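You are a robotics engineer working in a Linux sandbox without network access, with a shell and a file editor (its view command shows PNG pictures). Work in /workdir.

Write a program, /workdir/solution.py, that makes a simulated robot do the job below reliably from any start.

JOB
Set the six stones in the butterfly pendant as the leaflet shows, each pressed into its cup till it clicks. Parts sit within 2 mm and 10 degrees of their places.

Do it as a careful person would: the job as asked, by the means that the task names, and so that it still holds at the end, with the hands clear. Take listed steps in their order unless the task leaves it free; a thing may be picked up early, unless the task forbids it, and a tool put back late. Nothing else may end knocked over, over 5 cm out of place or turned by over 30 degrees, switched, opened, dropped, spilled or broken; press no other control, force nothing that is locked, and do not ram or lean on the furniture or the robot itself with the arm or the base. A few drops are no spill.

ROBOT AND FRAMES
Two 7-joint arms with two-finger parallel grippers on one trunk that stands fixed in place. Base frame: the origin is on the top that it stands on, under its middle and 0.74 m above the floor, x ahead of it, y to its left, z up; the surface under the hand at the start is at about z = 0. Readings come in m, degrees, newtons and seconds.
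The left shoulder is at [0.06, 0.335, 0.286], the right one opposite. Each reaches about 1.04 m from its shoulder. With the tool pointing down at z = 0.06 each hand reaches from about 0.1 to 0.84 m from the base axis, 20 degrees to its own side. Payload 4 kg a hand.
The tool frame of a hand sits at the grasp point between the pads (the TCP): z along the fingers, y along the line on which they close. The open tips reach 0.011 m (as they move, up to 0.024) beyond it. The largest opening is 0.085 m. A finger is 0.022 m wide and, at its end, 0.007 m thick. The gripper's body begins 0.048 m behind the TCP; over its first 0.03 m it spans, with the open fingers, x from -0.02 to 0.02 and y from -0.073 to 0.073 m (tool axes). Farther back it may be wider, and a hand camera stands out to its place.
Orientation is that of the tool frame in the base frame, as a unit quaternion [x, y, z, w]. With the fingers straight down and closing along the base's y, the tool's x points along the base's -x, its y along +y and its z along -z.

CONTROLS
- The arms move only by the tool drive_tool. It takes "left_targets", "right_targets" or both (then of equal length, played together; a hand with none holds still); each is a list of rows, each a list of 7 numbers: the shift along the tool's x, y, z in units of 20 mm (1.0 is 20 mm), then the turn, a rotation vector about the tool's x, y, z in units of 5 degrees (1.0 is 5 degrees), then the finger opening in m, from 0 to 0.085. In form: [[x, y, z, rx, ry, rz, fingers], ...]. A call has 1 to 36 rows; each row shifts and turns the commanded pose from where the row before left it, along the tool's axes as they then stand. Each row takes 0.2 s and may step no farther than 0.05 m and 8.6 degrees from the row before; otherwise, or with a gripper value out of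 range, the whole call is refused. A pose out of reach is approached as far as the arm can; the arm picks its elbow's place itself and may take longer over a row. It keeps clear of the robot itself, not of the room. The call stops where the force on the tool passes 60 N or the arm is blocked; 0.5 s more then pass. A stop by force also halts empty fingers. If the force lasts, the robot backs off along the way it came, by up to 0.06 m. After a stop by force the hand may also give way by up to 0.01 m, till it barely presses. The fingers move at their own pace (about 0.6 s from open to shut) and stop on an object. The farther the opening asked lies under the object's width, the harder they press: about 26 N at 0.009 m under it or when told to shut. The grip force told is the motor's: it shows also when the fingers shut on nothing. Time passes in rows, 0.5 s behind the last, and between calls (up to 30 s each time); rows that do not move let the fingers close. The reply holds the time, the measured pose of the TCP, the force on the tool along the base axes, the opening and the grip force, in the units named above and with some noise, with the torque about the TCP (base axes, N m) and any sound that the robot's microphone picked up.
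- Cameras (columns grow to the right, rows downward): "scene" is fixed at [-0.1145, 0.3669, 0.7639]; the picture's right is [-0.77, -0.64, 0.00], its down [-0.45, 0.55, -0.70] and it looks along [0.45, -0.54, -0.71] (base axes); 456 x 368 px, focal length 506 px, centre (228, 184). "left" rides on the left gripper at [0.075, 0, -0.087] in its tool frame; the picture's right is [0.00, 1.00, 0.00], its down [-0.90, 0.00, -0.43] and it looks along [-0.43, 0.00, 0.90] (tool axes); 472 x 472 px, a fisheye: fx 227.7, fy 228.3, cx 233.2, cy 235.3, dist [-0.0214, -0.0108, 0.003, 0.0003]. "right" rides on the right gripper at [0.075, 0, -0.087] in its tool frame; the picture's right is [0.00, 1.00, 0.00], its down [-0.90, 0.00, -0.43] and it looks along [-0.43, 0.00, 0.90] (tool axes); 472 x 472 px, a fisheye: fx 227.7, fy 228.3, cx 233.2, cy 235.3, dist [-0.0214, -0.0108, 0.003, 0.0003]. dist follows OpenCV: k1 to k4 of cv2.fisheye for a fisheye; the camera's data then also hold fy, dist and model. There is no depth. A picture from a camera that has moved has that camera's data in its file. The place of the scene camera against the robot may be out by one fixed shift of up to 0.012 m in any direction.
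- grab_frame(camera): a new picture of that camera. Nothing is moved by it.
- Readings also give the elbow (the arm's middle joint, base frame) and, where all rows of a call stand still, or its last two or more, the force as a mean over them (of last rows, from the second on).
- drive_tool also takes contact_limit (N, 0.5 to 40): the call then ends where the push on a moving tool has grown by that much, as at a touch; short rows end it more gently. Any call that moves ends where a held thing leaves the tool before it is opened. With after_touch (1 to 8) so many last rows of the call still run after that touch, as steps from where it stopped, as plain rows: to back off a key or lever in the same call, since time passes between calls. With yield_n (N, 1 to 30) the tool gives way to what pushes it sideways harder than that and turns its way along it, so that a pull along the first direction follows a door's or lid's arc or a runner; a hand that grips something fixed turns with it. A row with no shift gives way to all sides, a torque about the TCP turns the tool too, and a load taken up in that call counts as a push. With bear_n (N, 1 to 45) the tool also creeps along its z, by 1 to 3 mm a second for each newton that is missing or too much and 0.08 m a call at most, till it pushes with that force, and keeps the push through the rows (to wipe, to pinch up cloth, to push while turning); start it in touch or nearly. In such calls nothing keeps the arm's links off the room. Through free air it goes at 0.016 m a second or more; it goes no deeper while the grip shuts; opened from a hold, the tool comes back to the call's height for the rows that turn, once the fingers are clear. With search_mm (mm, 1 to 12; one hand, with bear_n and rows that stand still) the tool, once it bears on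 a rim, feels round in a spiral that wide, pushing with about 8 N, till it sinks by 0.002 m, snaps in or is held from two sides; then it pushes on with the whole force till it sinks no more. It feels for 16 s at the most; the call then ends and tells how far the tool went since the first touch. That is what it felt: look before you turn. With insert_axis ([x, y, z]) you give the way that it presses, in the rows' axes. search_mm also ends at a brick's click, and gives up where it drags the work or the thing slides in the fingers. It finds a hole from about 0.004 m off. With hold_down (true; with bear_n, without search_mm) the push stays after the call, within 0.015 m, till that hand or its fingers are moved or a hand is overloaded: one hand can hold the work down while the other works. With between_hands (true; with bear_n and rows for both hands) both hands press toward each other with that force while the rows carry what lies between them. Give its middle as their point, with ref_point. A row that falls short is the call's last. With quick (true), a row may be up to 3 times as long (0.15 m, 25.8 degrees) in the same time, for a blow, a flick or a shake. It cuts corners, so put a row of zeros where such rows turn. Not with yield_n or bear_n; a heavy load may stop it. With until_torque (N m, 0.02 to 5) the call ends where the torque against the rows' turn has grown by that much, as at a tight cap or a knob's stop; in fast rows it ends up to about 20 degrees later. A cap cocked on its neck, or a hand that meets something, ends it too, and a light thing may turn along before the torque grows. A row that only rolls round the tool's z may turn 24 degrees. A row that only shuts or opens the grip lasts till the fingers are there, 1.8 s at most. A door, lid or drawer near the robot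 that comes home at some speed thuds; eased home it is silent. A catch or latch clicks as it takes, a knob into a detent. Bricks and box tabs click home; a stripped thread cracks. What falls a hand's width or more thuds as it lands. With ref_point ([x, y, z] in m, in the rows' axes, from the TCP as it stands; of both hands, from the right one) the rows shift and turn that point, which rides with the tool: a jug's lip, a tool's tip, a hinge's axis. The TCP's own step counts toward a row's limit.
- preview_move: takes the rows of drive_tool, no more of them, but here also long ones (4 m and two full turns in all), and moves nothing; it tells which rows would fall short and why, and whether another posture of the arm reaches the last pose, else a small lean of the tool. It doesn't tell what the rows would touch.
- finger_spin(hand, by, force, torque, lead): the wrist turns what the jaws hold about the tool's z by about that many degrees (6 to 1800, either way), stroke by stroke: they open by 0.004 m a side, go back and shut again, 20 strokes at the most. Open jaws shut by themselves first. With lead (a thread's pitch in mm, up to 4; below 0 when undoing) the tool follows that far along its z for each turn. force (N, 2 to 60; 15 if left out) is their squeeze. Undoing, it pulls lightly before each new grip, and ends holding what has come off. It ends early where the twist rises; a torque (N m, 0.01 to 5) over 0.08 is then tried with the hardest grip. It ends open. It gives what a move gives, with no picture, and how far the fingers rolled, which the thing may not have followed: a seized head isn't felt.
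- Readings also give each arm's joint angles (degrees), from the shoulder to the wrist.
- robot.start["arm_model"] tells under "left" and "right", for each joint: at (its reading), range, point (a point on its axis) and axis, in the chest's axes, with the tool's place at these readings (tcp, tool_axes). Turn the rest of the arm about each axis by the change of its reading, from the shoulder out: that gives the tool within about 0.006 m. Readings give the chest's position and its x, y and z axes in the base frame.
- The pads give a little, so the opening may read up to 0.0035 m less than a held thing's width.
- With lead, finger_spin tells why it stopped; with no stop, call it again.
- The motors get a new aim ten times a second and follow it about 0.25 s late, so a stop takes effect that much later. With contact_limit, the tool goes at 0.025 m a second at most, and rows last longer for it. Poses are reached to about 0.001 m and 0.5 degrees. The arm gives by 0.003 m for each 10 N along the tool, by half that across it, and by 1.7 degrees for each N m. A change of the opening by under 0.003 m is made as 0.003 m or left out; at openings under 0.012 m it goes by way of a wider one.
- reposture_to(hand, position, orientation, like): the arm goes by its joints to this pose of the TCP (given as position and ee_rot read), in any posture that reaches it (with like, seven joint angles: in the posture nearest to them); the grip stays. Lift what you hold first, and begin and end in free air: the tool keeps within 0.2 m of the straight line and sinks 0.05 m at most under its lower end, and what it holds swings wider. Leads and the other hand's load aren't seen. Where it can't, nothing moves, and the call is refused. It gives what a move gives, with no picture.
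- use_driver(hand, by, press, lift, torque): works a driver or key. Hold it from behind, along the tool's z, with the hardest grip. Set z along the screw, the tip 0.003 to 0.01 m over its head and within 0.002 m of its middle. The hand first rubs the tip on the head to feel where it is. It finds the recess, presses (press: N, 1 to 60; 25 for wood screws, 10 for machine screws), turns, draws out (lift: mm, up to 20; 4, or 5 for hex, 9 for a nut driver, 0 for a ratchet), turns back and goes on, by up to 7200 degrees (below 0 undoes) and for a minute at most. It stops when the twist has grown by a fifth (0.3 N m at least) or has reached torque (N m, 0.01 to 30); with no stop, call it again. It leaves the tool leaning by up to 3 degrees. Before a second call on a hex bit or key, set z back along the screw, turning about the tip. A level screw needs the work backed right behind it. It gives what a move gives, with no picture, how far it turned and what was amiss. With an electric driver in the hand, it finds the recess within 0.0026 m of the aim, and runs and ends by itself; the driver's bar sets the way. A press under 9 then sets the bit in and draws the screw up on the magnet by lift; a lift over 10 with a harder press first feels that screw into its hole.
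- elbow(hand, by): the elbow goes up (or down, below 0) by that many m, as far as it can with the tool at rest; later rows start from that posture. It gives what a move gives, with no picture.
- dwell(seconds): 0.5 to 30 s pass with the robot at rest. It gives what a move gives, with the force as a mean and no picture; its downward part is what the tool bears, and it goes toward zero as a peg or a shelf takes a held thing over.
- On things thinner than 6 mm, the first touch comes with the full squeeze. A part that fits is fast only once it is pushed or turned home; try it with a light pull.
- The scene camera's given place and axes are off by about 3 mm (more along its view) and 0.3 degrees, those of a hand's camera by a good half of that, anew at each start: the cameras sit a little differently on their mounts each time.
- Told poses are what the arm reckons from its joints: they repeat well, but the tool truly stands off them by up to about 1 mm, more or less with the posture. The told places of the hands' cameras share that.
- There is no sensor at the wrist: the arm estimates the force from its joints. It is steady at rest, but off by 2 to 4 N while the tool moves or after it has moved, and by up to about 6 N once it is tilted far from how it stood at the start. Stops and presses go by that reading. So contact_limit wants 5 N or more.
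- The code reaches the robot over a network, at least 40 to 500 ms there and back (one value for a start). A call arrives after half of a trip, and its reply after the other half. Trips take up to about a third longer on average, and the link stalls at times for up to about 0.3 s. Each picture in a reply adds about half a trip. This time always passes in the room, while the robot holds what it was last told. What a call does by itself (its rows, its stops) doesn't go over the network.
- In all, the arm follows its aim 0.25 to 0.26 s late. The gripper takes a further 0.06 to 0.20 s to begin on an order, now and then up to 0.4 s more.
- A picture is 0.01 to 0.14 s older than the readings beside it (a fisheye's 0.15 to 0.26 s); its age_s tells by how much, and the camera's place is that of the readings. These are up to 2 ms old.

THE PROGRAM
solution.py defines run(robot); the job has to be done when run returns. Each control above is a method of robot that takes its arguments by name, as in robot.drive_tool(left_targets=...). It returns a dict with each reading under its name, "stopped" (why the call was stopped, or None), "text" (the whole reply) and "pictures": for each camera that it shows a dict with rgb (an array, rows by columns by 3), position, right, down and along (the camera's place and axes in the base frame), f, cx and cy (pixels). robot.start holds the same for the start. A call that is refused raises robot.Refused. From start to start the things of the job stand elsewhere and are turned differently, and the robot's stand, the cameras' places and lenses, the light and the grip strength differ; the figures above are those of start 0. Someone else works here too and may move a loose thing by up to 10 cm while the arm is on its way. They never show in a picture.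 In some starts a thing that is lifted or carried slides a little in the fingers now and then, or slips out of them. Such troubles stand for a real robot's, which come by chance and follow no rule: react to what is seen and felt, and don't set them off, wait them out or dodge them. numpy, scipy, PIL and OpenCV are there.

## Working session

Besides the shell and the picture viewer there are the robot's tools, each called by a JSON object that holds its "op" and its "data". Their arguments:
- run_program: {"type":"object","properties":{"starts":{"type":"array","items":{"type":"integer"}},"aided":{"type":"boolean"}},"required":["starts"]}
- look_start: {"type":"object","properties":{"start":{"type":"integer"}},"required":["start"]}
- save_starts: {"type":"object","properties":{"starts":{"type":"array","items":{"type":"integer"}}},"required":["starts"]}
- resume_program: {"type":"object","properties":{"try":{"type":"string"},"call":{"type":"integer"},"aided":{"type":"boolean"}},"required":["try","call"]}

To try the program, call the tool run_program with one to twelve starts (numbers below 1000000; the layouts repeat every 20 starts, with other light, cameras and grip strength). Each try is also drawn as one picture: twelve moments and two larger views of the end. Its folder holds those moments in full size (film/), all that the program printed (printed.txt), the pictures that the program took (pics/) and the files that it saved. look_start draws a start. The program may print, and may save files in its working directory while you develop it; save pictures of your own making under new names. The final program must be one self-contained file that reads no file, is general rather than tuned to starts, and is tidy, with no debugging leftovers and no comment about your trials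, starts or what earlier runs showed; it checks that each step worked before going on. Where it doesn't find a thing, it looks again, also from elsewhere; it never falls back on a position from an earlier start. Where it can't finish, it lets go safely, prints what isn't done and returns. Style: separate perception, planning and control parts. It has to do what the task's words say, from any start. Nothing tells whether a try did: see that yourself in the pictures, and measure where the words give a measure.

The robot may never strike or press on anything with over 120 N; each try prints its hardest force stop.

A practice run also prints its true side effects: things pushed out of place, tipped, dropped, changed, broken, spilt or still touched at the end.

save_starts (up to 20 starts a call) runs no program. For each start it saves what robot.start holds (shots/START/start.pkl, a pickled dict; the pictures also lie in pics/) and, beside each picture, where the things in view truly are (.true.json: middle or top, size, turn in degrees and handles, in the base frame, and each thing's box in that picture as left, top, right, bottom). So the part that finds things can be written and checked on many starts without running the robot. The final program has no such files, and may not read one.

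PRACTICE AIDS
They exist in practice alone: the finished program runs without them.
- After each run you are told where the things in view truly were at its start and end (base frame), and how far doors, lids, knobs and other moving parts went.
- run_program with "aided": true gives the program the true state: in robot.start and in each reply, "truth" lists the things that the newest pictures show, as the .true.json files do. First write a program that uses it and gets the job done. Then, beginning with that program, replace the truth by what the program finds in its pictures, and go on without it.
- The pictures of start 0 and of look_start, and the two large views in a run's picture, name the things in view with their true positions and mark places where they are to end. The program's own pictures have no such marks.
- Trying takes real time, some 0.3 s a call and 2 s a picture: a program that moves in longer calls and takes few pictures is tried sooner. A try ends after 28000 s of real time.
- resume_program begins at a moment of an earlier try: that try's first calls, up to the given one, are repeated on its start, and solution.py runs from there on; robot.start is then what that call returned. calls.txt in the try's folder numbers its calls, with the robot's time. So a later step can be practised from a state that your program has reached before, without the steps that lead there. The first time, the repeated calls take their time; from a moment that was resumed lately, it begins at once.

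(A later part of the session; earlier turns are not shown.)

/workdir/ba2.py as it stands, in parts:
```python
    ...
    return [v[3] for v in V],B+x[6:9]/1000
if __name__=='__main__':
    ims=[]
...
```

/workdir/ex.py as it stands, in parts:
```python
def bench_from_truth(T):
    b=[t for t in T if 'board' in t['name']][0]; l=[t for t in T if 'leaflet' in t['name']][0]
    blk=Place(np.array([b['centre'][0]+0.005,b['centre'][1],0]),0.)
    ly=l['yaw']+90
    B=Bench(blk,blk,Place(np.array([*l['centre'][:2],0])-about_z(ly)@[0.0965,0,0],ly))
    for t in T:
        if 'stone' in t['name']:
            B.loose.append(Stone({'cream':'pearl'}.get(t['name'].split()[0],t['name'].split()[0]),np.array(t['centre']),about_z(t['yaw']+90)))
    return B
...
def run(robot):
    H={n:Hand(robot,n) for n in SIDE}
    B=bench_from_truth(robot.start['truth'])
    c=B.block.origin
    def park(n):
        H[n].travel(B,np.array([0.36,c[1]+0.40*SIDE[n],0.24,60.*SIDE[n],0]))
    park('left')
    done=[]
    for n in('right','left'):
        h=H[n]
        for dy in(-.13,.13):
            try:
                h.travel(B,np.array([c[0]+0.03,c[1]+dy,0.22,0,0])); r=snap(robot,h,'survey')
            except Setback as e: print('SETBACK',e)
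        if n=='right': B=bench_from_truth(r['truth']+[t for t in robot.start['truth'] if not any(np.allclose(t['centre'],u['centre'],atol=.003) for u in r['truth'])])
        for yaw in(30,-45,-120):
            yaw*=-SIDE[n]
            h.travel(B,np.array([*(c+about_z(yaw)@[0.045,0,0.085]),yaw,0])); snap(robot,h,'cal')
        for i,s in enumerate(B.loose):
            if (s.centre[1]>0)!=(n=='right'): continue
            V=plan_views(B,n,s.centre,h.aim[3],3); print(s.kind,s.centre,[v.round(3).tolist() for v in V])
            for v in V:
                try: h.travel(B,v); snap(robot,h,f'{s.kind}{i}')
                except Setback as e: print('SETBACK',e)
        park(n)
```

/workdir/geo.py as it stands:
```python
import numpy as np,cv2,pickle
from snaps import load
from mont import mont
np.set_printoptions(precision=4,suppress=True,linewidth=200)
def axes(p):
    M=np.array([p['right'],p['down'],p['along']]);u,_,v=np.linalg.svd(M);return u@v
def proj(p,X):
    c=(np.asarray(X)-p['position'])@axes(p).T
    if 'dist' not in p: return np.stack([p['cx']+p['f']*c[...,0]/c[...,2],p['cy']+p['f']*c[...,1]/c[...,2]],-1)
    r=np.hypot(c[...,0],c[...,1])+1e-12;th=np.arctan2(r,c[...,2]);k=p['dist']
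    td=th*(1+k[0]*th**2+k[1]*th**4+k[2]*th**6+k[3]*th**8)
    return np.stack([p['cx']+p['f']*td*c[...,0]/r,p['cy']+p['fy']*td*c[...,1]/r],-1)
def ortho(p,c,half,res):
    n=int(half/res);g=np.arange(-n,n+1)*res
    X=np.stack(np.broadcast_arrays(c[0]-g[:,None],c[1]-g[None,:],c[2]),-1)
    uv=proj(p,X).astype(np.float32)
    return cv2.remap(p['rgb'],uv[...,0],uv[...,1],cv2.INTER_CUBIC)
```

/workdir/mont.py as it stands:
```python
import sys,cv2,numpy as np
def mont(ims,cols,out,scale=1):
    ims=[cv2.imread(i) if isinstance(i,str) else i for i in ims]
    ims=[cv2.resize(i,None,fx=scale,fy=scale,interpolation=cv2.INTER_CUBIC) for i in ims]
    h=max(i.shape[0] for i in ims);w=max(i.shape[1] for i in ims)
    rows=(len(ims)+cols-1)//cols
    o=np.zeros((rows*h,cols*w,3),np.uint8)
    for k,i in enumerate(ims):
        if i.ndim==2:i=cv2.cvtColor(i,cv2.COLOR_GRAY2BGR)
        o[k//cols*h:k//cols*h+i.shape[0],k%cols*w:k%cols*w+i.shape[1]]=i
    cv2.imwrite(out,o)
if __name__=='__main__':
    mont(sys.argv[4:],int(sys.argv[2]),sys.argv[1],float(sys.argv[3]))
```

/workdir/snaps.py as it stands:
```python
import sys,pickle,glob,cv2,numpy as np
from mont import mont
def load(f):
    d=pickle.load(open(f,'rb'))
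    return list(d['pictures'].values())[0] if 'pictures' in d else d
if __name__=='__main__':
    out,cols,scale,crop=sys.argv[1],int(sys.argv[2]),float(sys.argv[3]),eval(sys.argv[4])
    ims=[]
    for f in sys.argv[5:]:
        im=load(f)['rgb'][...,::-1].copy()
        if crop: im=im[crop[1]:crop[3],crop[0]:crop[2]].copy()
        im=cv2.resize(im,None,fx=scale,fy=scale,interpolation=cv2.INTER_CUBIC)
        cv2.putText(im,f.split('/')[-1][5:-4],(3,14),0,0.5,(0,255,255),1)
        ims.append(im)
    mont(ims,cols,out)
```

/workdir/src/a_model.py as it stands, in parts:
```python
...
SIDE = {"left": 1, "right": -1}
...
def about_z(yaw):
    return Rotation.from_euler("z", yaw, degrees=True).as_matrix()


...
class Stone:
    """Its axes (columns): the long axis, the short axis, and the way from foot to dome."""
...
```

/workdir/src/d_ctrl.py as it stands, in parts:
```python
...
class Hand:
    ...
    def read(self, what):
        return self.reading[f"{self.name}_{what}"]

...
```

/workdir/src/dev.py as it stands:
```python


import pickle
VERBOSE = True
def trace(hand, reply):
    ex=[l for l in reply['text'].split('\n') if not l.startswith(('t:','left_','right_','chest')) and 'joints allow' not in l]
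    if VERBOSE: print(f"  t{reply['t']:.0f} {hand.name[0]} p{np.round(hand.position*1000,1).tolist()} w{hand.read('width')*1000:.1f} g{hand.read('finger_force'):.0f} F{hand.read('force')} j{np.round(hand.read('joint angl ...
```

View /workdir/v/a.png

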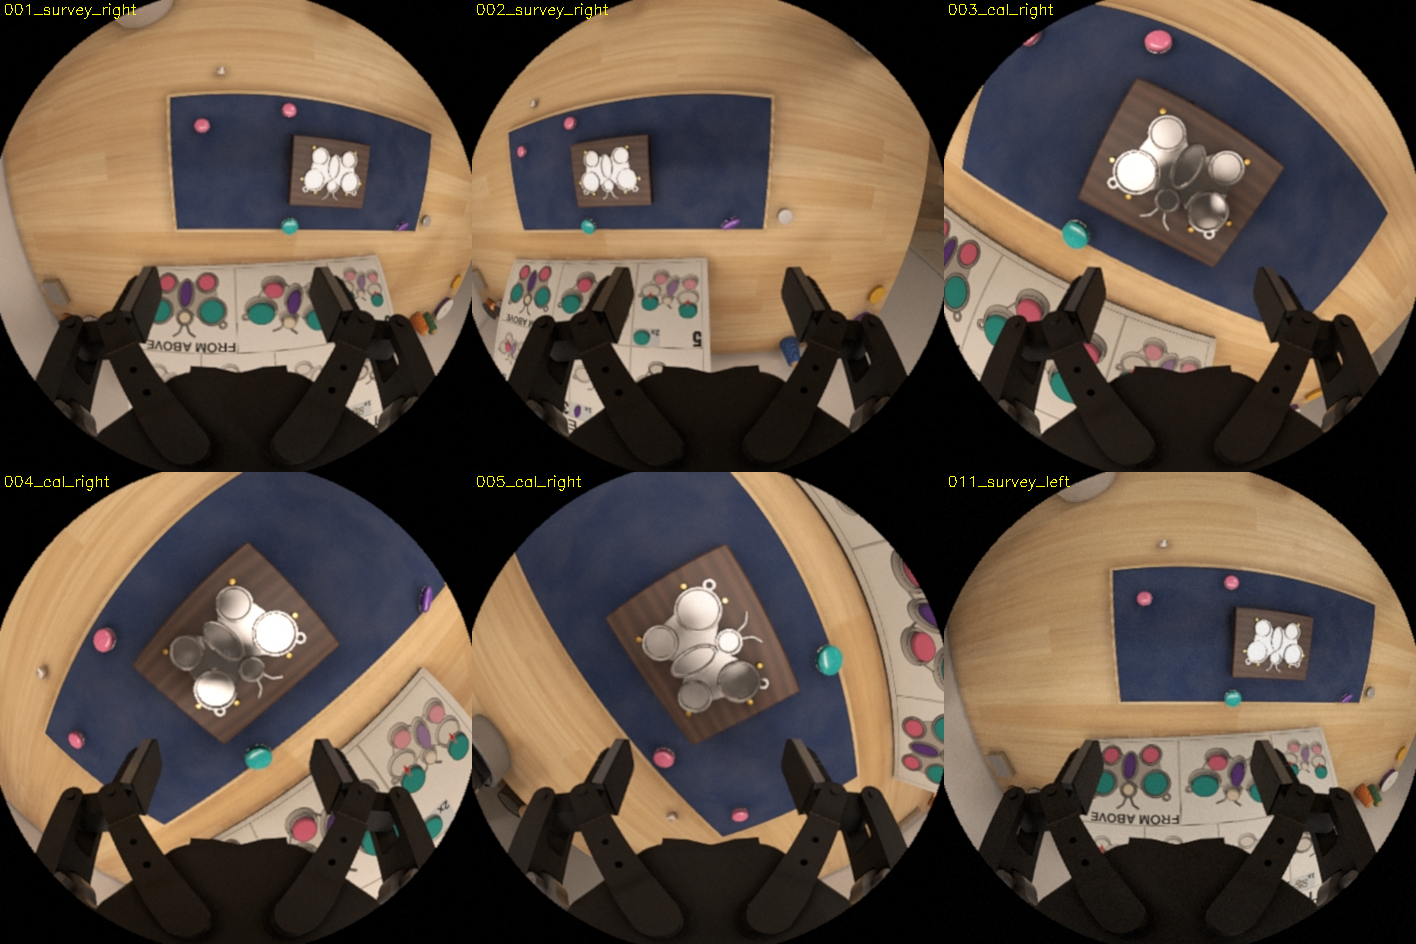

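View /workdir/v/b.png

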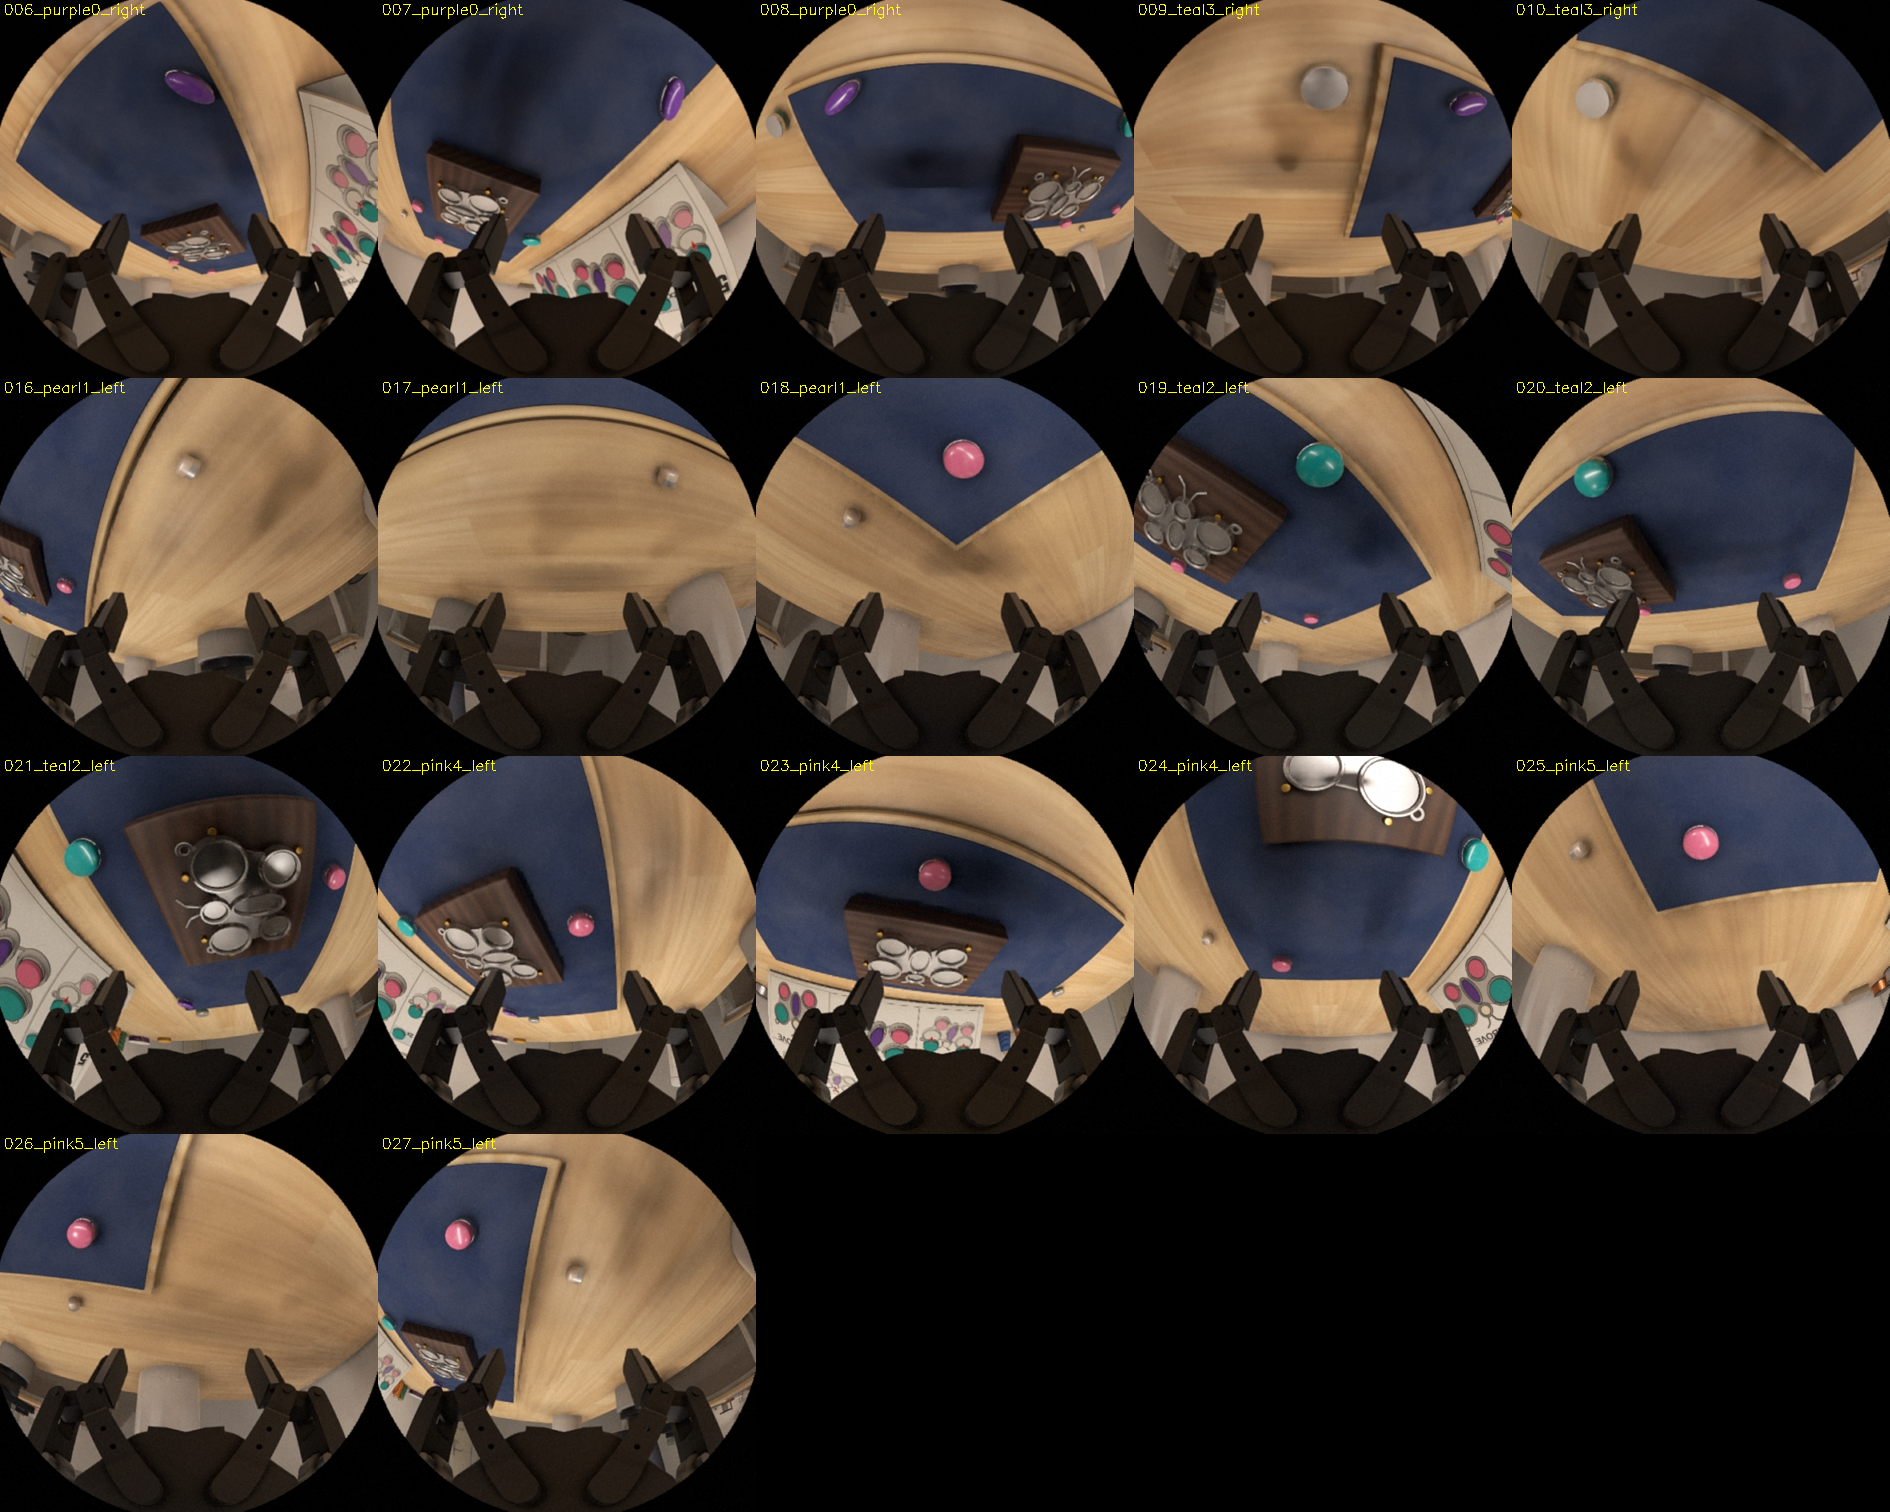

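```bash
cd /workdir && cat > crops.py <<'EOF'
from geo import *
import sys,glob
def crop(p,X,half=0.02,n=240):
    # rectified pinhole crop looking at X
    c=np.array(p['position']);d=X-c;L=np.linalg.norm(d);d/=L
    r=np.cross(d,[0,0,1.]);r/=np.linalg.norm(r)+1e-9;dn=np.cross(d,r)
    g=np.linspace(-half,half,n)
    P=X+g[None,:,None]*r+g[:,None,None]*dn
    uv=proj(p,P).astype(np.float32)
    return cv2.remap(p['rgb'],uv[...,0],uv[...,1],cv2.INTER_CUBIC)
if __name__=='__main__':
    ims=[]
    for f in sys.argv[2:]:
        d=pickle.load(open(f,'rb'));p=load(f)
        name=f.split('_')[-2]; kind=name.rstrip('0123456789')
        T=[t for t in d['truth'] if t['name'].startswith({'pearl':'cream'}.get(kind,kind))]
        t=min(T,key=lambda t:np.linalg.norm(np.array(t['centre'])-p['position']))
        im=crop(p,np.array(t['centre']),n=300)[...,::-1].copy()
        el=np.degrees(np.arcsin((p['position'][2]-t['centre'][2])/np.linalg.norm(np.array(t['centre'])-p['position'])))
        cv2.putText(im,f.split('/')[-1][5:-4]+f' {el:.0f}',(3,14),0,0.45,(0,255,255),1);ims.append(im)
    mont(ims,int(sys.argv[1]),'v/a.png')
EOF
python3 crops.py 6 runs/007_start6/snap_00[6-9]*.pkl runs/007_start6/snap_010*.pkl runs/007_start6/snap_01[6-9]*.pkl runs/007_start6/snap_02*.pkl; python3 -c "
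import pickle
d=pickle.load(open('runs/007_start6/snap_011_survey_left.pkl','rb'))
for t in d['truth']: print(t)
print(d['text']); p=list(d['pictures'].values())[0]; print({k:v for k,v in p.items() if k!='rgb'})"
```

```text
{'name': 'purple oval stone', 'centre': [0.412, 0.099, 0.017], 'size': [0.012, 0.028, 0.011], 'yaw': -150.0, 'tilt': 0, 'foot_top_z': [0.011, 0.022]}
{'name': 'cream pearl stone', 'centre': [0.203, -0.213, 0.006], 'size': [0.012, 0.012, 0.011], 'yaw': -90.0, 'tilt': 90, 'foot_top_z': [-0.001, 0.013]}
{'name': 'teal wing stone', 'centre': [0.416, -0.116, 0.017], 'size': [0.024, 0.024, 0.011], 'yaw': -123.0, 'tilt': 0, 'foot_top_z': [0.011, 0.022]}
{'name': 'teal wing stone', 'centre': [0.403, 0.181, 0.006], 'size': [0.024, 0.024, 0.011], 'yaw': 59.0, 'tilt': 180, 'foot_top_z': [0.0, 0.011]}
{'name': 'pink wing stone', 'centre': [0.256, -0.127, 0.017], 'size': [0.018, 0.018, 0.011], 'yaw': -54.0, 'tilt': 0, 'foot_top_z': [0.011, 0.022]}
{'name': 'pink wing stone', 'centre': [0.279, -0.236, 0.017], 'size': [0.018, 0.018, 0.011], 'yaw': -66.0, 'tilt': 0, 'foot_top_z': [0.011, 0.022]}
{'name': 'butterfly pendant', 'centre': [0.336, -0.065, 0.03], 'size': [0.084, 0.07, 0.006], 'yaw': -90.0, 'tilt': 0, 'foot_top_z': [0.027, 0.033]}
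{'name': 'blue project board', 'centre': [0.33, -0.065, 0.016], 'size': [0.44, 0.2, 0.031], 'yaw': -90.0, 'tilt': 0, 'foot_top_z': [0.0, 0.031]}
{'name': 'pendant leaflet', 'centre': [0.581, -0.138, 0.133], 'size': [0.42, 0.193, 0.265], 'yaw': -87.0, 'tilt': 0, 'foot_top_z': [0.0, 0.265]}
{'name': 'steel bench block', 'centre': [0.58, -0.61, 0.01], 'size': [0.063, 0.063, 0.019], 'yaw': 98.0, 'tilt': 0, 'foot_top_z': [0.0, 0.019]}
{'name': 'silver wire reel', 'centre': [0.68, -0.53, 0.015], 'size': [0.068, 0.068, 0.03], 'yaw': 90.0, 'tilt': 0, 'foot_top_z': [0.0, 0.03]}
{'name': 'brass wire reel', 'centre': [0.695, -0.445, 0.015], 'size': [0.068, 0.068, 0.03], 'yaw': 90.0, 'tilt': 0, 'foot_top_z': [0.0, 0.03]}
{'name': 'copper wire reel', 'centre': [0.69, -0.615, 0.015], 'size': [0.068, 0.068, 0.03], 'yaw': 90.0, 'tilt': 0, 'foot_top_z': [0.0, 0.03]}
taken
{'position': array([ 0.2907, -0.1938,  0.3064]), 'right': array([ 0.003 ,  1.    , -0.0023]), 'down': array([ 0.9013, -0.0016,  0.4332]), 'along': array([ 0.4332, -0.0034, -0.9013]), 'f': 227.7, 'cx': 233.2, 'cy': 235.3, 'fy': 228.3, 'dist': array([-0.0214, -0.0108,  0.003 ,  0.0003]), 'model': 'fisheye', 'age_s': 0.183}
```

View /workdir/v/a.png

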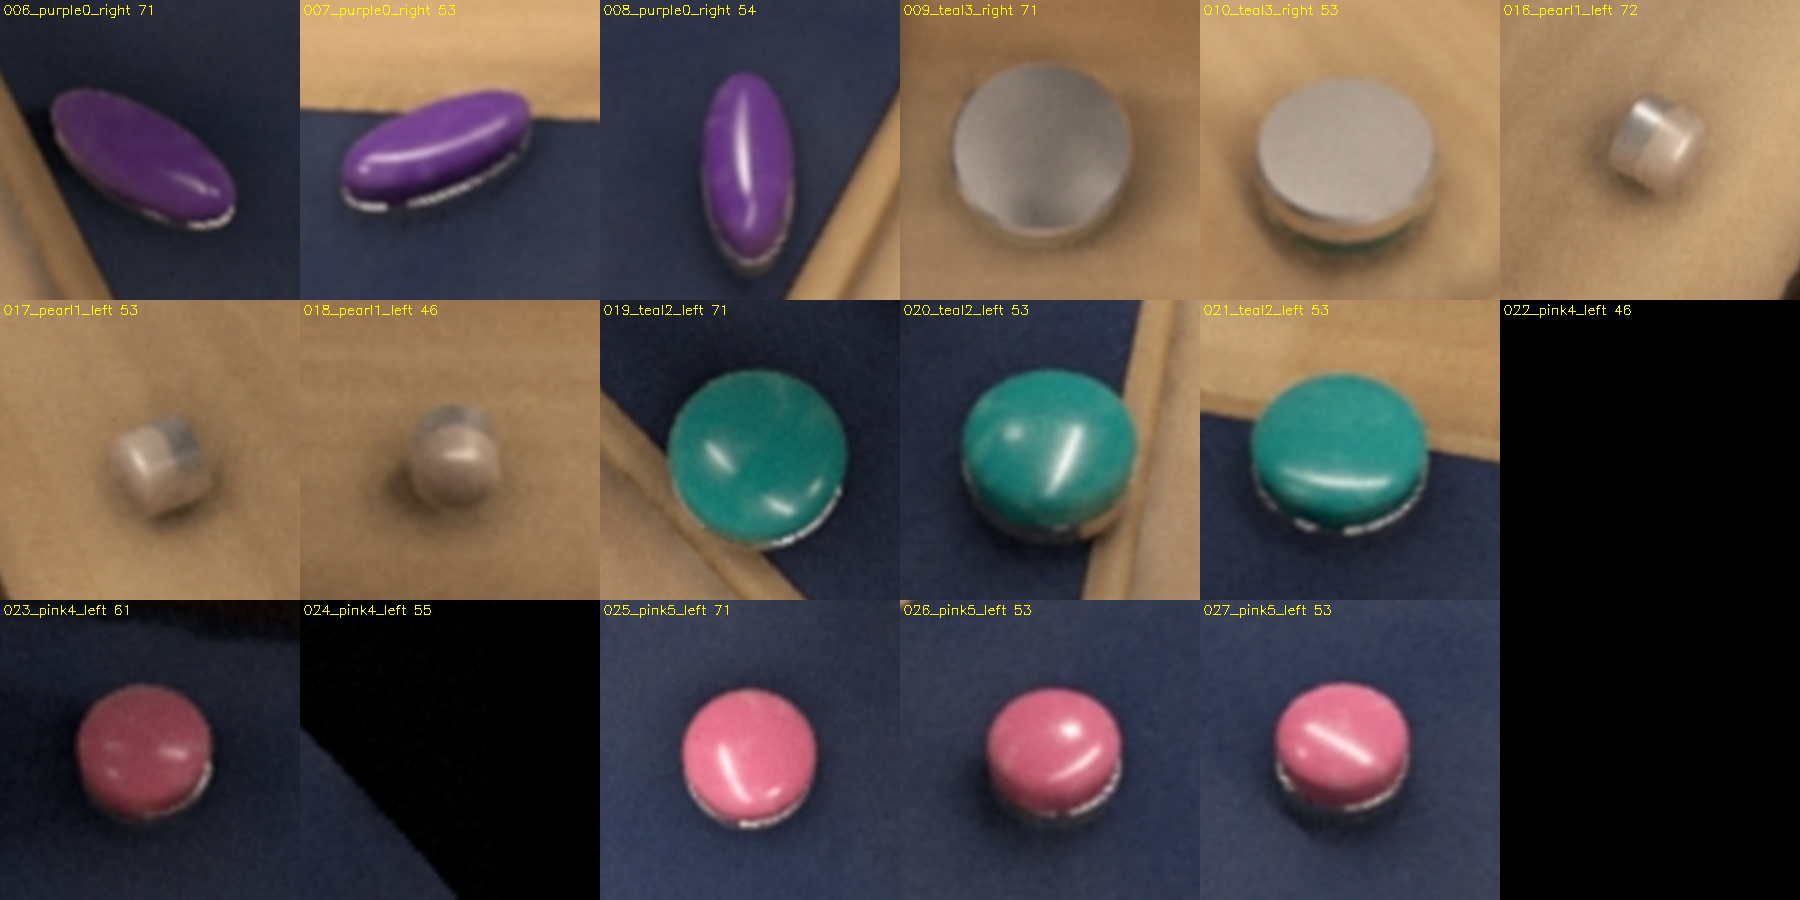

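```bash
cd /workdir && python3 - <<'EOF'
import json,glob,numpy as np,pickle,collections
C=collections.defaultdict(list)
for n in range(20):
    T={}
    for f in glob.glob(f'shots/{n}/pics/*.true.json'):
        d=json.load(open(f)); d=d if isinstance(d,list) else d.get('things',d)
        for t in d: T[(t['name'],tuple(t['centre']))]=t
    T=list(T.values()); b=[t for t in T if 'board' in t['name']][0]; c=np.array(b['centre']);c[2]=0
    s=pickle.load(open(f'shots/{n}/start.pkl','rb'))
    print(n,'B',c[:2],'L',s['left_position'],'R',s['right_position'],' '.join(f"{t['name'][:3]}({t['centre'][0]:.2f},{t['centre'][1]:.2f}){'/%d'%t['tilt'] if t['tilt']>2 else ''}" for t in T if 'stone' in t['name'] and t['centre'][2]<0.0155))
    for t in T:
        if 'stone' not in t['name']: C[t['name']].append([*(np.array(t['centre'])-c),*t['size']])
for k,v in C.items():
    v=np.array(v); print(k,len(v),v[:,:2].min(0).round(3),v[:,:2].max(0).round(3),v[0,3:])
EOF
```

```text
0 B [ 0.28  -0.015] L [0.3449, 0.1502, 0.2958] R [0.47, -0.2719, 0.2398] tea(0.39,-0.01)/47
1 B [0.23  0.035] L [0.296, 0.2321, 0.2817] R [0.3709, -0.0618, 0.24] pin(0.23,-0.25)
2 B [0.33  0.035] L [0.3291, 0.1817, 0.3705] R [0.3638, -0.0958, 0.3256] pin(0.18,-0.17)
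3 B [ 0.28  -0.015] L [0.4427, 0.1246, 0.2398] R [0.3277, -0.185, 0.3196] 
4 B [0.33  0.085] L [0.3641, 0.5106, 0.3671] R [0.3724, 0.0525, 0.2396] tea(0.44,0.19)/39 tea(0.44,0.24)/35 pin(0.30,0.31)/54 pin(0.20,-0.12)
5 B [ 0.28  -0.015] L [0.3058, 0.218, 0.3296] R [0.4386, -0.1382, 0.2401] cre(0.35,-0.29) tea(0.39,0.11)/55 pin(0.24,-0.26)
6 B [ 0.33  -0.065] L [0.4387, 0.1373, 0.2844] R [0.4766, -0.2609, 0.2609] cre(0.20,-0.21)/90 tea(0.40,0.18)/180
7 B [ 0.28  -0.115] L [0.4414, 0.1275, 0.2397] R [0.4636, -0.2826, 0.2942] cre(0.17,-0.11) pin(0.19,0.12)
8 B [0.33  0.085] L [0.4135, 0.3521, 0.2759] R [0.4592, -0.0288, 0.24] pin(0.31,-0.15)
9 B [0.33  0.035] L [0.3602, 0.1089, 0.3699] R [0.3448, -0.1502, 0.3695] pin(0.16,-0.14)
10 B [0.23  0.085] L [0.3896, 0.4914, 0.2927] R [0.373, 0.0519, 0.2399] pin(0.06,-0.14)
11 B [0.33  0.035] L [0.5429, 0.3019, 0.2402] R [0.3659, -0.0862, 0.3394] cre(0.19,0.17) pin(0.19,-0.23)
12 B [ 0.28  -0.065] L [0.3753, 0.0272, 0.2665] R [0.5515, -0.4526, 0.2405] tea(0.39,-0.06)/53
13 B [0.23  0.085] L [0.3996, 0.3684, 0.2703] R [0.369, -0.072, 0.2398] pur(0.34,0.17)/90
14 B [ 0.33  -0.065] L [0.3633, 0.0994, 0.353] R [0.3698, -0.272, 0.3527] cre(0.22,-0.12) tea(0.44,-0.06)/53
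15 B [ 0.23  -0.065] L [0.3755, -0.0238, 0.2397] R [0.2773, -0.255, 0.3657] pin(0.12,0.05)/60
16 B [0.28  0.035] L [0.4469, 0.1089, 0.2402] R [0.4858, -0.2426, 0.2398] tea(0.39,-0.07)/41 pin(0.28,-0.24)
17 B [0.28  0.035] L [0.307, 0.3429, 0.3647] R [0.3767, -0.007, 0.2402] cre(0.17,-0.08) tea(0.41,0.15)/180
18 B [ 0.28  -0.015] L [0.5024, 0.3237, 0.2398] R [0.4408, -0.1306, 0.2737] cre(0.15,-0.07)/90
19 B [0.28  0.035] L [0.3108, 0.2124, 0.3483] R [0.3708, -0.06, 0.2693] tea(0.39,0.21)/37 pin(0.18,0.26)/55 pin(0.17,-0.22)
pendant leaflet 20 [ 0.236 -0.105] [0.268 0.065] [0.42  0.193 0.265]
brass wire reel 9 [ 0.365 -0.38 ] [ 0.365 -0.38 ] [0.068 0.068 0.03 ]
butterfly pendant 20 [0.006 0.   ] [0.006 0.   ] [0.084 0.07  0.006]
blue project board 20 [0. 0.] [0. 0.] [0.44  0.2   0.031]
silver wire reel 6 [ 0.35  -0.465] [ 0.35  -0.465] [0.068 0.068 0.03 ]
steel bench block 4 [ 0.25  -0.545] [ 0.25  -0.545] [0.063 0.063 0.019]
copper wire reel 3 [ 0.36 -0.55] [ 0.36 -0.55] [0.068 0.068 0.03 ]
blue thread cone 11 [0.377 0.32 ] [0.377 0.32 ] [0.044 0.044 0.076]
orange thread cone 10 [0.36  0.378] [0.36  0.378] [0.044 0.044 0.076]
green thread cone 7 [0.375 0.435] [0.375 0.435] [0.044 0.044 0.076]
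beeswax cake 7 [0.255 0.525] [0.255 0.525] [0.048 0.048 0.014]
teal project board 1 [0.25  0.205] [0.25  0.205] [0.7   0.29  0.023]
ribbon reel 5 [0.35 0.52] [0.35 0.52] [0.08  0.08  0.022]
```

```bash
cd /workdir && grep -l "teal project" shots/*/pics/*.true.json | head -3; grep -h -A12 "teal project" $(grep -l "teal project" shots/*/pics/*.true.json | head -1) | tr -d ' \n' | cut -c1-200; echo
python3 - <<'EOF'
s=open('ex.py').read()
s=s.replace("b=[t for t in T if 'board' in t['name']][0]","b=[t for t in T if 'blue project' in t['name']][0]")
s=s.replace("B.loose.append(Stone({'cream':'pearl'}.get(t['name'].split()[0],t['name'].split()[0]),np.array(t['centre']),about_z(t['yaw']+90)))","B.loose.append(Stone({'cream':'pearl'}.get(t['name'].split()[0],t['name'].split()[0]),np.array(t['centre']),about_z(t['yaw']+90))); B.loose[-1].odd=t['tilt']>3 or t['centre'][2]<0.01 or 'cream' in t['name']")
s=s.replace("if (s.centre[1]>0)!=(n=='right'): continue","if not s.odd or (s.centre[1]>0.05 if s.centre[0]<0.25 else s.centre[1]<c[1])!=(n=='right'): continue")
s=s.replace("; print(s.kind,s.centre,[v.round(3).tolist() for v in V])","")
s=s.replace("c[1]+0.40*SIDE[n]","c[1]+0.43*SIDE[n]")
open('ex.py','w').write(s)
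EOF
sed -i 's/VERBOSE = True/VERBOSE = False/' src/dev.py; cat src/a_model.py src/c_plan0.py src/d_ctrl.py src/dev.py ex.py > solution.py
```

```text
shots/6/pics/000_left.true.json
shots/6/pics/000_right.true.json
shots/6/pics/000_scene.true.json
{"time_s":0.0,"things":[{"name":"purpleovalstone","centre":[0.412,0.099,0.017],"size":[0.012,0.028,0.011],"yaw":-150.0,"tilt":0,"foot_top_z":[0.011,0.022],"box":[201,159,216,172]},{"name":"creampearls
```

{"op": "run_program", "data": {"starts": [18,13,17,4,15,14], "aided": true}}

```text
start 18: the program ran to its end; ended at 62 s after 43 calls; force stops 0; side effects: none; picture: runs/008_start18/film.png
truly, at the start (base frame, m): purple oval stone middle [0.375, 0.173, 0.017], turned -41.0 degrees; cream pearl stone middle [0.153, -0.075, 0.006], turned 99.0 degrees; teal wing stone middle [0.375, -0.187, 0.017], turned 18.0 degrees; teal wing stone middle [0.291, -0.099, 0.017], turned 0.0 degrees; pink wing stone middle [0.183, 0.152, 0.017], turned -24.0 degrees; pink wing stone middle [0.193, -0.224, 0.017], turned -53.0 degrees; pendant leaflet middle [0.544, -0.071, 0.133], turned -83.0 degrees; orange thread cone middle [0.64, 0.363, 0.038], turned 90.0 degrees; blue thread cone middle [0.657, 0.305, 0.038], turned 90.0 degrees; green thread cone middle [0.655, 0.42, 0.038], turned 90.0 degrees; beeswax cake middle [0.535, 0.51, 0.007], turned 90.0 degrees; butterfly pendant middle [0.286, -0.015, 0.03], turned -90.0 degrees; ribbon reel middle [0.63, 0.505, 0.011], turned 90.0 degrees; blue project board middle [0.28, -0.015, 0.016], turned -90.0 degrees; brass wire reel middle [0.645, -0.395, 0.015], turned 90.0 degrees
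truly, at the end (base frame, m): cream pearl stone middle [0.153, -0.075, 0.006], turned 99.0 degrees; teal wing stone middle [0.375, -0.187, 0.017], turned 18.0 degrees; teal wing stone middle [0.291, -0.099, 0.017], turned 0.0 degrees; pink wing stone middle [0.183, 0.152, 0.017], turned -24.0 degrees; pink wing stone middle [0.193, -0.224, 0.017], turned -53.0 degrees; steel bench block middle [0.53, -0.56, 0.01], turned 98.0 degrees; silver wire reel middle [0.63, -0.48, 0.015], turned 90.0 degrees; brass wire reel middle [0.645, -0.395, 0.015], turned 90.0 degrees; copper wire reel middle [0.64, -0.565, 0.015], turned 90.0 degrees; pendant leaflet middle [0.544, -0.071, 0.133], turned -83.0 degrees

start 13: the program ran to its end; ended at 78 s after 53 calls; force stops 0; side effects: none; picture: runs/008_start13/film.png
truly, at the start (base frame, m): purple oval stone middle [0.343, 0.175, 0.006], turned -83.0 degrees; cream pearl stone middle [0.141, 0.175, 0.017], turned 151.0 degrees; teal wing stone middle [0.308, -0.038, 0.017], turned 136.0 degrees; teal wing stone middle [0.296, 0.1, 0.017], turned -10.0 degrees; pink wing stone middle [0.163, 0.106, 0.017], turned -38.0 degrees; pink wing stone middle [0.149, -0.088, 0.017], turned 153.0 degrees; pendant leaflet middle [0.492, 0.083, 0.133], turned -99.0 degrees; butterfly pendant middle [0.236, 0.085, 0.03], turned -90.0 degrees; blue project board middle [0.23, 0.085, 0.016], turned -90.0 degrees; blue thread cone middle [0.607, 0.405, 0.038], turned 90.0 degrees; orange thread cone middle [0.59, 0.463, 0.038], turned 90.0 degrees; green thread cone middle [0.605, 0.52, 0.038], turned 90.0 degrees; beeswax cake middle [0.485, 0.61, 0.007], turned 90.0 degrees; brass wire reel middle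 [0.595, -0.295, 0.015], turned 90.0 degrees; ribbon reel middle [0.58, 0.605, 0.011], turned 90.0 degrees; silver wire reel middle [0.58, -0.38, 0.015], turned 90.0 degrees
truly, at the end (base frame, m): purple oval stone middle [0.343, 0.175, 0.006], turned -83.0 degrees; cream pearl stone middle [0.141, 0.175, 0.017], turned 151.0 degrees; teal wing stone middle [0.308, -0.038, 0.017], turned 136.0 degrees; teal wing stone middle [0.296, 0.1, 0.017], turned -10.0 degrees; pink wing stone middle [0.163, 0.106, 0.017], turned -38.0 degrees; pink wing stone middle [0.149, -0.088, 0.017], turned 153.0 degrees; beeswax cake middle [0.485, 0.61, 0.007], turned 90.0 degrees; steel bench block middle [0.48, -0.46, 0.01], turned 98.0 degrees; orange thread cone middle [0.59, 0.463, 0.038], turned 90.0 degrees; silver wire reel middle [0.58, -0.38, 0.015], turned 90.0 degrees; green thread cone middle [0.605, 0.52, 0.038], turned 90.0 degrees; ribbon reel middle [0.58, 0.605, 0.011], turned 90.0 degrees; brass wire reel middle [0.595, -0.295, 0.015], turned 90.0 degrees; blue thread cone middle [0.607, 0.405, 0.038], turned 90.0 degrees; copper wire reel middle [0.59, -0.465, 0.015], turned 90.0 degrees

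start 17: the program ran to its end; ended at 111 s after 53 calls; force stops 0; side effects: none; picture: runs/008_start17/film.png
truly, at the start (base frame, m): purple oval stone middle [0.307, 0.246, 0.017], turned -94.0 degrees; cream pearl stone middle [0.169, -0.08, 0.006], turned -128.0 degrees; teal wing stone middle [0.406, 0.147, 0.006], turned 141.0 degrees; teal wing stone middle [0.379, 0.083, 0.017], turned 171.0 degrees; pink wing stone middle [0.199, 0.041, 0.017], turned 129.0 degrees; pink wing stone middle [0.277, -0.162, 0.017], turned 32.0 degrees; butterfly pendant middle [0.286, 0.035, 0.03], turned -90.0 degrees; pendant leaflet middle [0.541, 0.1, 0.133], turned -86.0 degrees; blue project board middle [0.28, 0.035, 0.016], turned -90.0 degrees
truly, at the end (base frame, m): purple oval stone middle [0.307, 0.246, 0.017], turned -94.0 degrees; cream pearl stone middle [0.169, -0.08, 0.006], turned -128.0 degrees; teal wing stone middle [0.406, 0.147, 0.006], turned 141.0 degrees; teal wing stone middle [0.379, 0.083, 0.017], turned 171.0 degrees; pink wing stone middle [0.225, 0.016, 0.017], turned 130.0 degrees; pink wing stone middle [0.277, -0.162, 0.017], turned 32.0 degrees; beeswax cake middle [0.535, 0.56, 0.007], turned 90.0 degrees; steel bench block middle [0.53, -0.51, 0.01], turned 98.0 degrees; silver wire reel middle [0.63, -0.43, 0.015], turned 90.0 degrees; green thread cone middle [0.655, 0.47, 0.038], turned 90.0 degrees; ribbon reel middle [0.63, 0.555, 0.011], turned 90.0 degrees; brass wire reel middle [0.645, -0.345, 0.015], turned 90.0 degrees; copper wire reel middle [0.64, -0.515, 0.015], turned 90.0 degrees; pendant leaflet middle [0.541, 0.1, 0.133], turned -86.0 degrees

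start 4: the program ran to its end; ended at 134 s after 82 calls; force stops 0; side effects: none; picture: runs/008_start4/film.png
truly, at the start (base frame, m): purple oval stone middle [0.325, 0.209, 0.017], turned 21.0 degrees; cream pearl stone middle [0.264, 0.105, 0.017], turned -81.0 degrees; teal wing stone middle [0.438, 0.19, 0.012], turned 54.0 degrees; teal wing stone middle [0.44, 0.236, 0.011], turned 178.0 degrees; pink wing stone middle [0.305, 0.313, 0.01], turned 71.0 degrees; pink wing stone middle [0.195, -0.121, 0.006], turned -146.0 degrees; butterfly pendant middle [0.336, 0.085, 0.03], turned -90.0 degrees; blue project board middle [0.33, 0.085, 0.016], turned -90.0 degrees; pendant leaflet middle [0.597, 0.011, 0.133], turned -83.0 degrees; beeswax cake middle [0.585, 0.61, 0.007], turned 90.0 degrees
truly, at the end (base frame, m): purple oval stone middle [0.325, 0.209, 0.017], turned 21.0 degrees; cream pearl stone middle [0.294, 0.194, 0.017], turned -84.0 degrees; teal wing stone middle [0.438, 0.19, 0.012], turned 54.0 degrees; teal wing stone middle [0.44, 0.236, 0.011], turned 178.0 degrees; pink wing stone middle [0.305, 0.313, 0.01], turned 71.0 degrees; pink wing stone middle [0.195, -0.121, 0.006], turned -146.0 degrees; steel bench block middle [0.58, -0.46, 0.01], turned 98.0 degrees; silver wire reel middle [0.68, -0.38, 0.015], turned 90.0 degrees; brass wire reel middle [0.695, -0.295, 0.015], turned 90.0 degrees; copper wire reel middle [0.69, -0.465, 0.015], turned 90.0 degrees; blue thread cone middle [0.707, 0.405, 0.038], turned 90.0 degrees; pendant leaflet middle [0.597, 0.011, 0.133], turned -83.0 degrees

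start 15: the program ran to its end; ended at 82 s after 52 calls; force stops 0; side effects: none; picture: runs/008_start15/film.png
truly, at the start (base frame, m): purple oval stone middle [0.316, -0.103, 0.017], turned 147.0 degrees; cream pearl stone middle [0.155, -0.078, 0.017], turned -90.0 degrees; teal wing stone middle [0.289, -0.267, 0.017], turned -159.0 degrees; teal wing stone middle [0.254, 0.108, 0.017], turned 46.0 degrees; pink wing stone middle [0.121, 0.046, 0.01], turned -135.0 degrees; pink wing stone middle [0.153, -0.27, 0.017], turned -175.0 degrees; pendant leaflet middle [0.476, -0.041, 0.133], turned -83.0 degrees; butterfly pendant middle [0.236, -0.065, 0.03], turned -90.0 degrees; blue project board middle [0.23, -0.065, 0.016], turned -90.0 degrees
truly, at the end (base frame, m): purple oval stone middle [0.316, -0.103, 0.017], turned 147.0 degrees; cream pearl stone middle [0.155, -0.078, 0.017], turned -90.0 degrees; teal wing stone middle [0.289, -0.267, 0.017], turned -159.0 degrees; teal wing stone middle [0.254, 0.108, 0.017], turned 46.0 degrees; pink wing stone middle [0.121, 0.046, 0.01], turned -135.0 degrees; pink wing stone middle [0.153, -0.27, 0.017], turned -175.0 degrees; steel bench block middle [0.48, -0.61, 0.01], turned 98.0 degrees; silver wire reel middle [0.58, -0.53, 0.015], turned 90.0 degrees; brass wire reel middle [0.595, -0.445, 0.015], turned 90.0 degrees; copper wire reel middle [0.59, -0.615, 0.015], turned 90.0 degrees; pendant leaflet middle [0.476, -0.041, 0.133], turned -83.0 degrees

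start 14: the program ran to its end; ended at 81 s after 50 calls; force stops 0; side effects: none; picture: runs/008_start14/film.png
truly, at the start (base frame, m): purple oval stone middle [0.404, -0.109, 0.017], turned -57.0 degrees; cream pearl stone middle [0.22, -0.115, 0.006], turned -87.0 degrees; teal wing stone middle [0.421, 0.054, 0.017], turned 81.0 degrees; teal wing stone middle [0.436, -0.056, 0.012], turned -112.0 degrees; pink wing stone middle [0.309, -0.199, 0.017], turned -164.0 degrees; pink wing stone middle [0.302, -0.248, 0.017], turned -112.0 degrees; butterfly pendant middle [0.336, -0.065, 0.03], turned -90.0 degrees; blue project board middle [0.33, -0.065, 0.016], turned -90.0 degrees; pendant leaflet middle [0.597, -0.079, 0.133], turned -82.0 degrees
truly, at the end (base frame, m): purple oval stone middle [0.404, -0.109, 0.017], turned -57.0 degrees; cream pearl stone middle [0.22, -0.115, 0.006], turned -87.0 degrees; teal wing stone middle [0.421, 0.054, 0.017], turned 81.0 degrees; teal wing stone middle [0.436, -0.056, 0.012], turned -112.0 degrees; pink wing stone middle [0.309, -0.199, 0.017], turned -164.0 degrees; pink wing stone middle [0.302, -0.248, 0.017], turned -112.0 degrees; beeswax cake middle [0.585, 0.46, 0.007], turned 90.0 degrees; steel bench block middle [0.58, -0.61, 0.01], turned 98.0 degrees; silver wire reel middle [0.68, -0.53, 0.015], turned 90.0 degrees; brass wire reel middle [0.695, -0.445, 0.015], turned 90.0 degrees
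SETBACK the left hand fell short of its goal
```

```bash
cd /workdir && python3 -c "
import json
for t in json.load(open('shots/6/pics/000_scene.true.json'))['things']:
    if 'project' in t['name']: print(t)"; python3 crops.py 7 runs/008_start*/snap_*_{pearl,teal,pink,purple}?_*.pkl; python3 -c "
import cv2;i=cv2.imread('/workdir/v/a.png');cv2.imwrite('/workdir/v/a.png',cv2.resize(i,None,fx=0.8,fy=0.8,interpolation=cv2.INTER_AREA))"
```

```text
{'name': 'blue project board', 'centre': [0.33, -0.065, 0.016], 'size': [0.44, 0.2, 0.031], 'yaw': -90.0, 'tilt': 0, 'foot_top_z': [0.0, 0.031], 'box': [132, 134, 310, 273]}
{'name': 'teal project board', 'centre': [0.58, 0.14, 0.692], 'size': [0.7, 0.29, 0.023], 'yaw': -90.0, 'tilt': 0, 'foot_top_z': [0.68, 0.703], 'box': [297, 0, 345, 17]}
```

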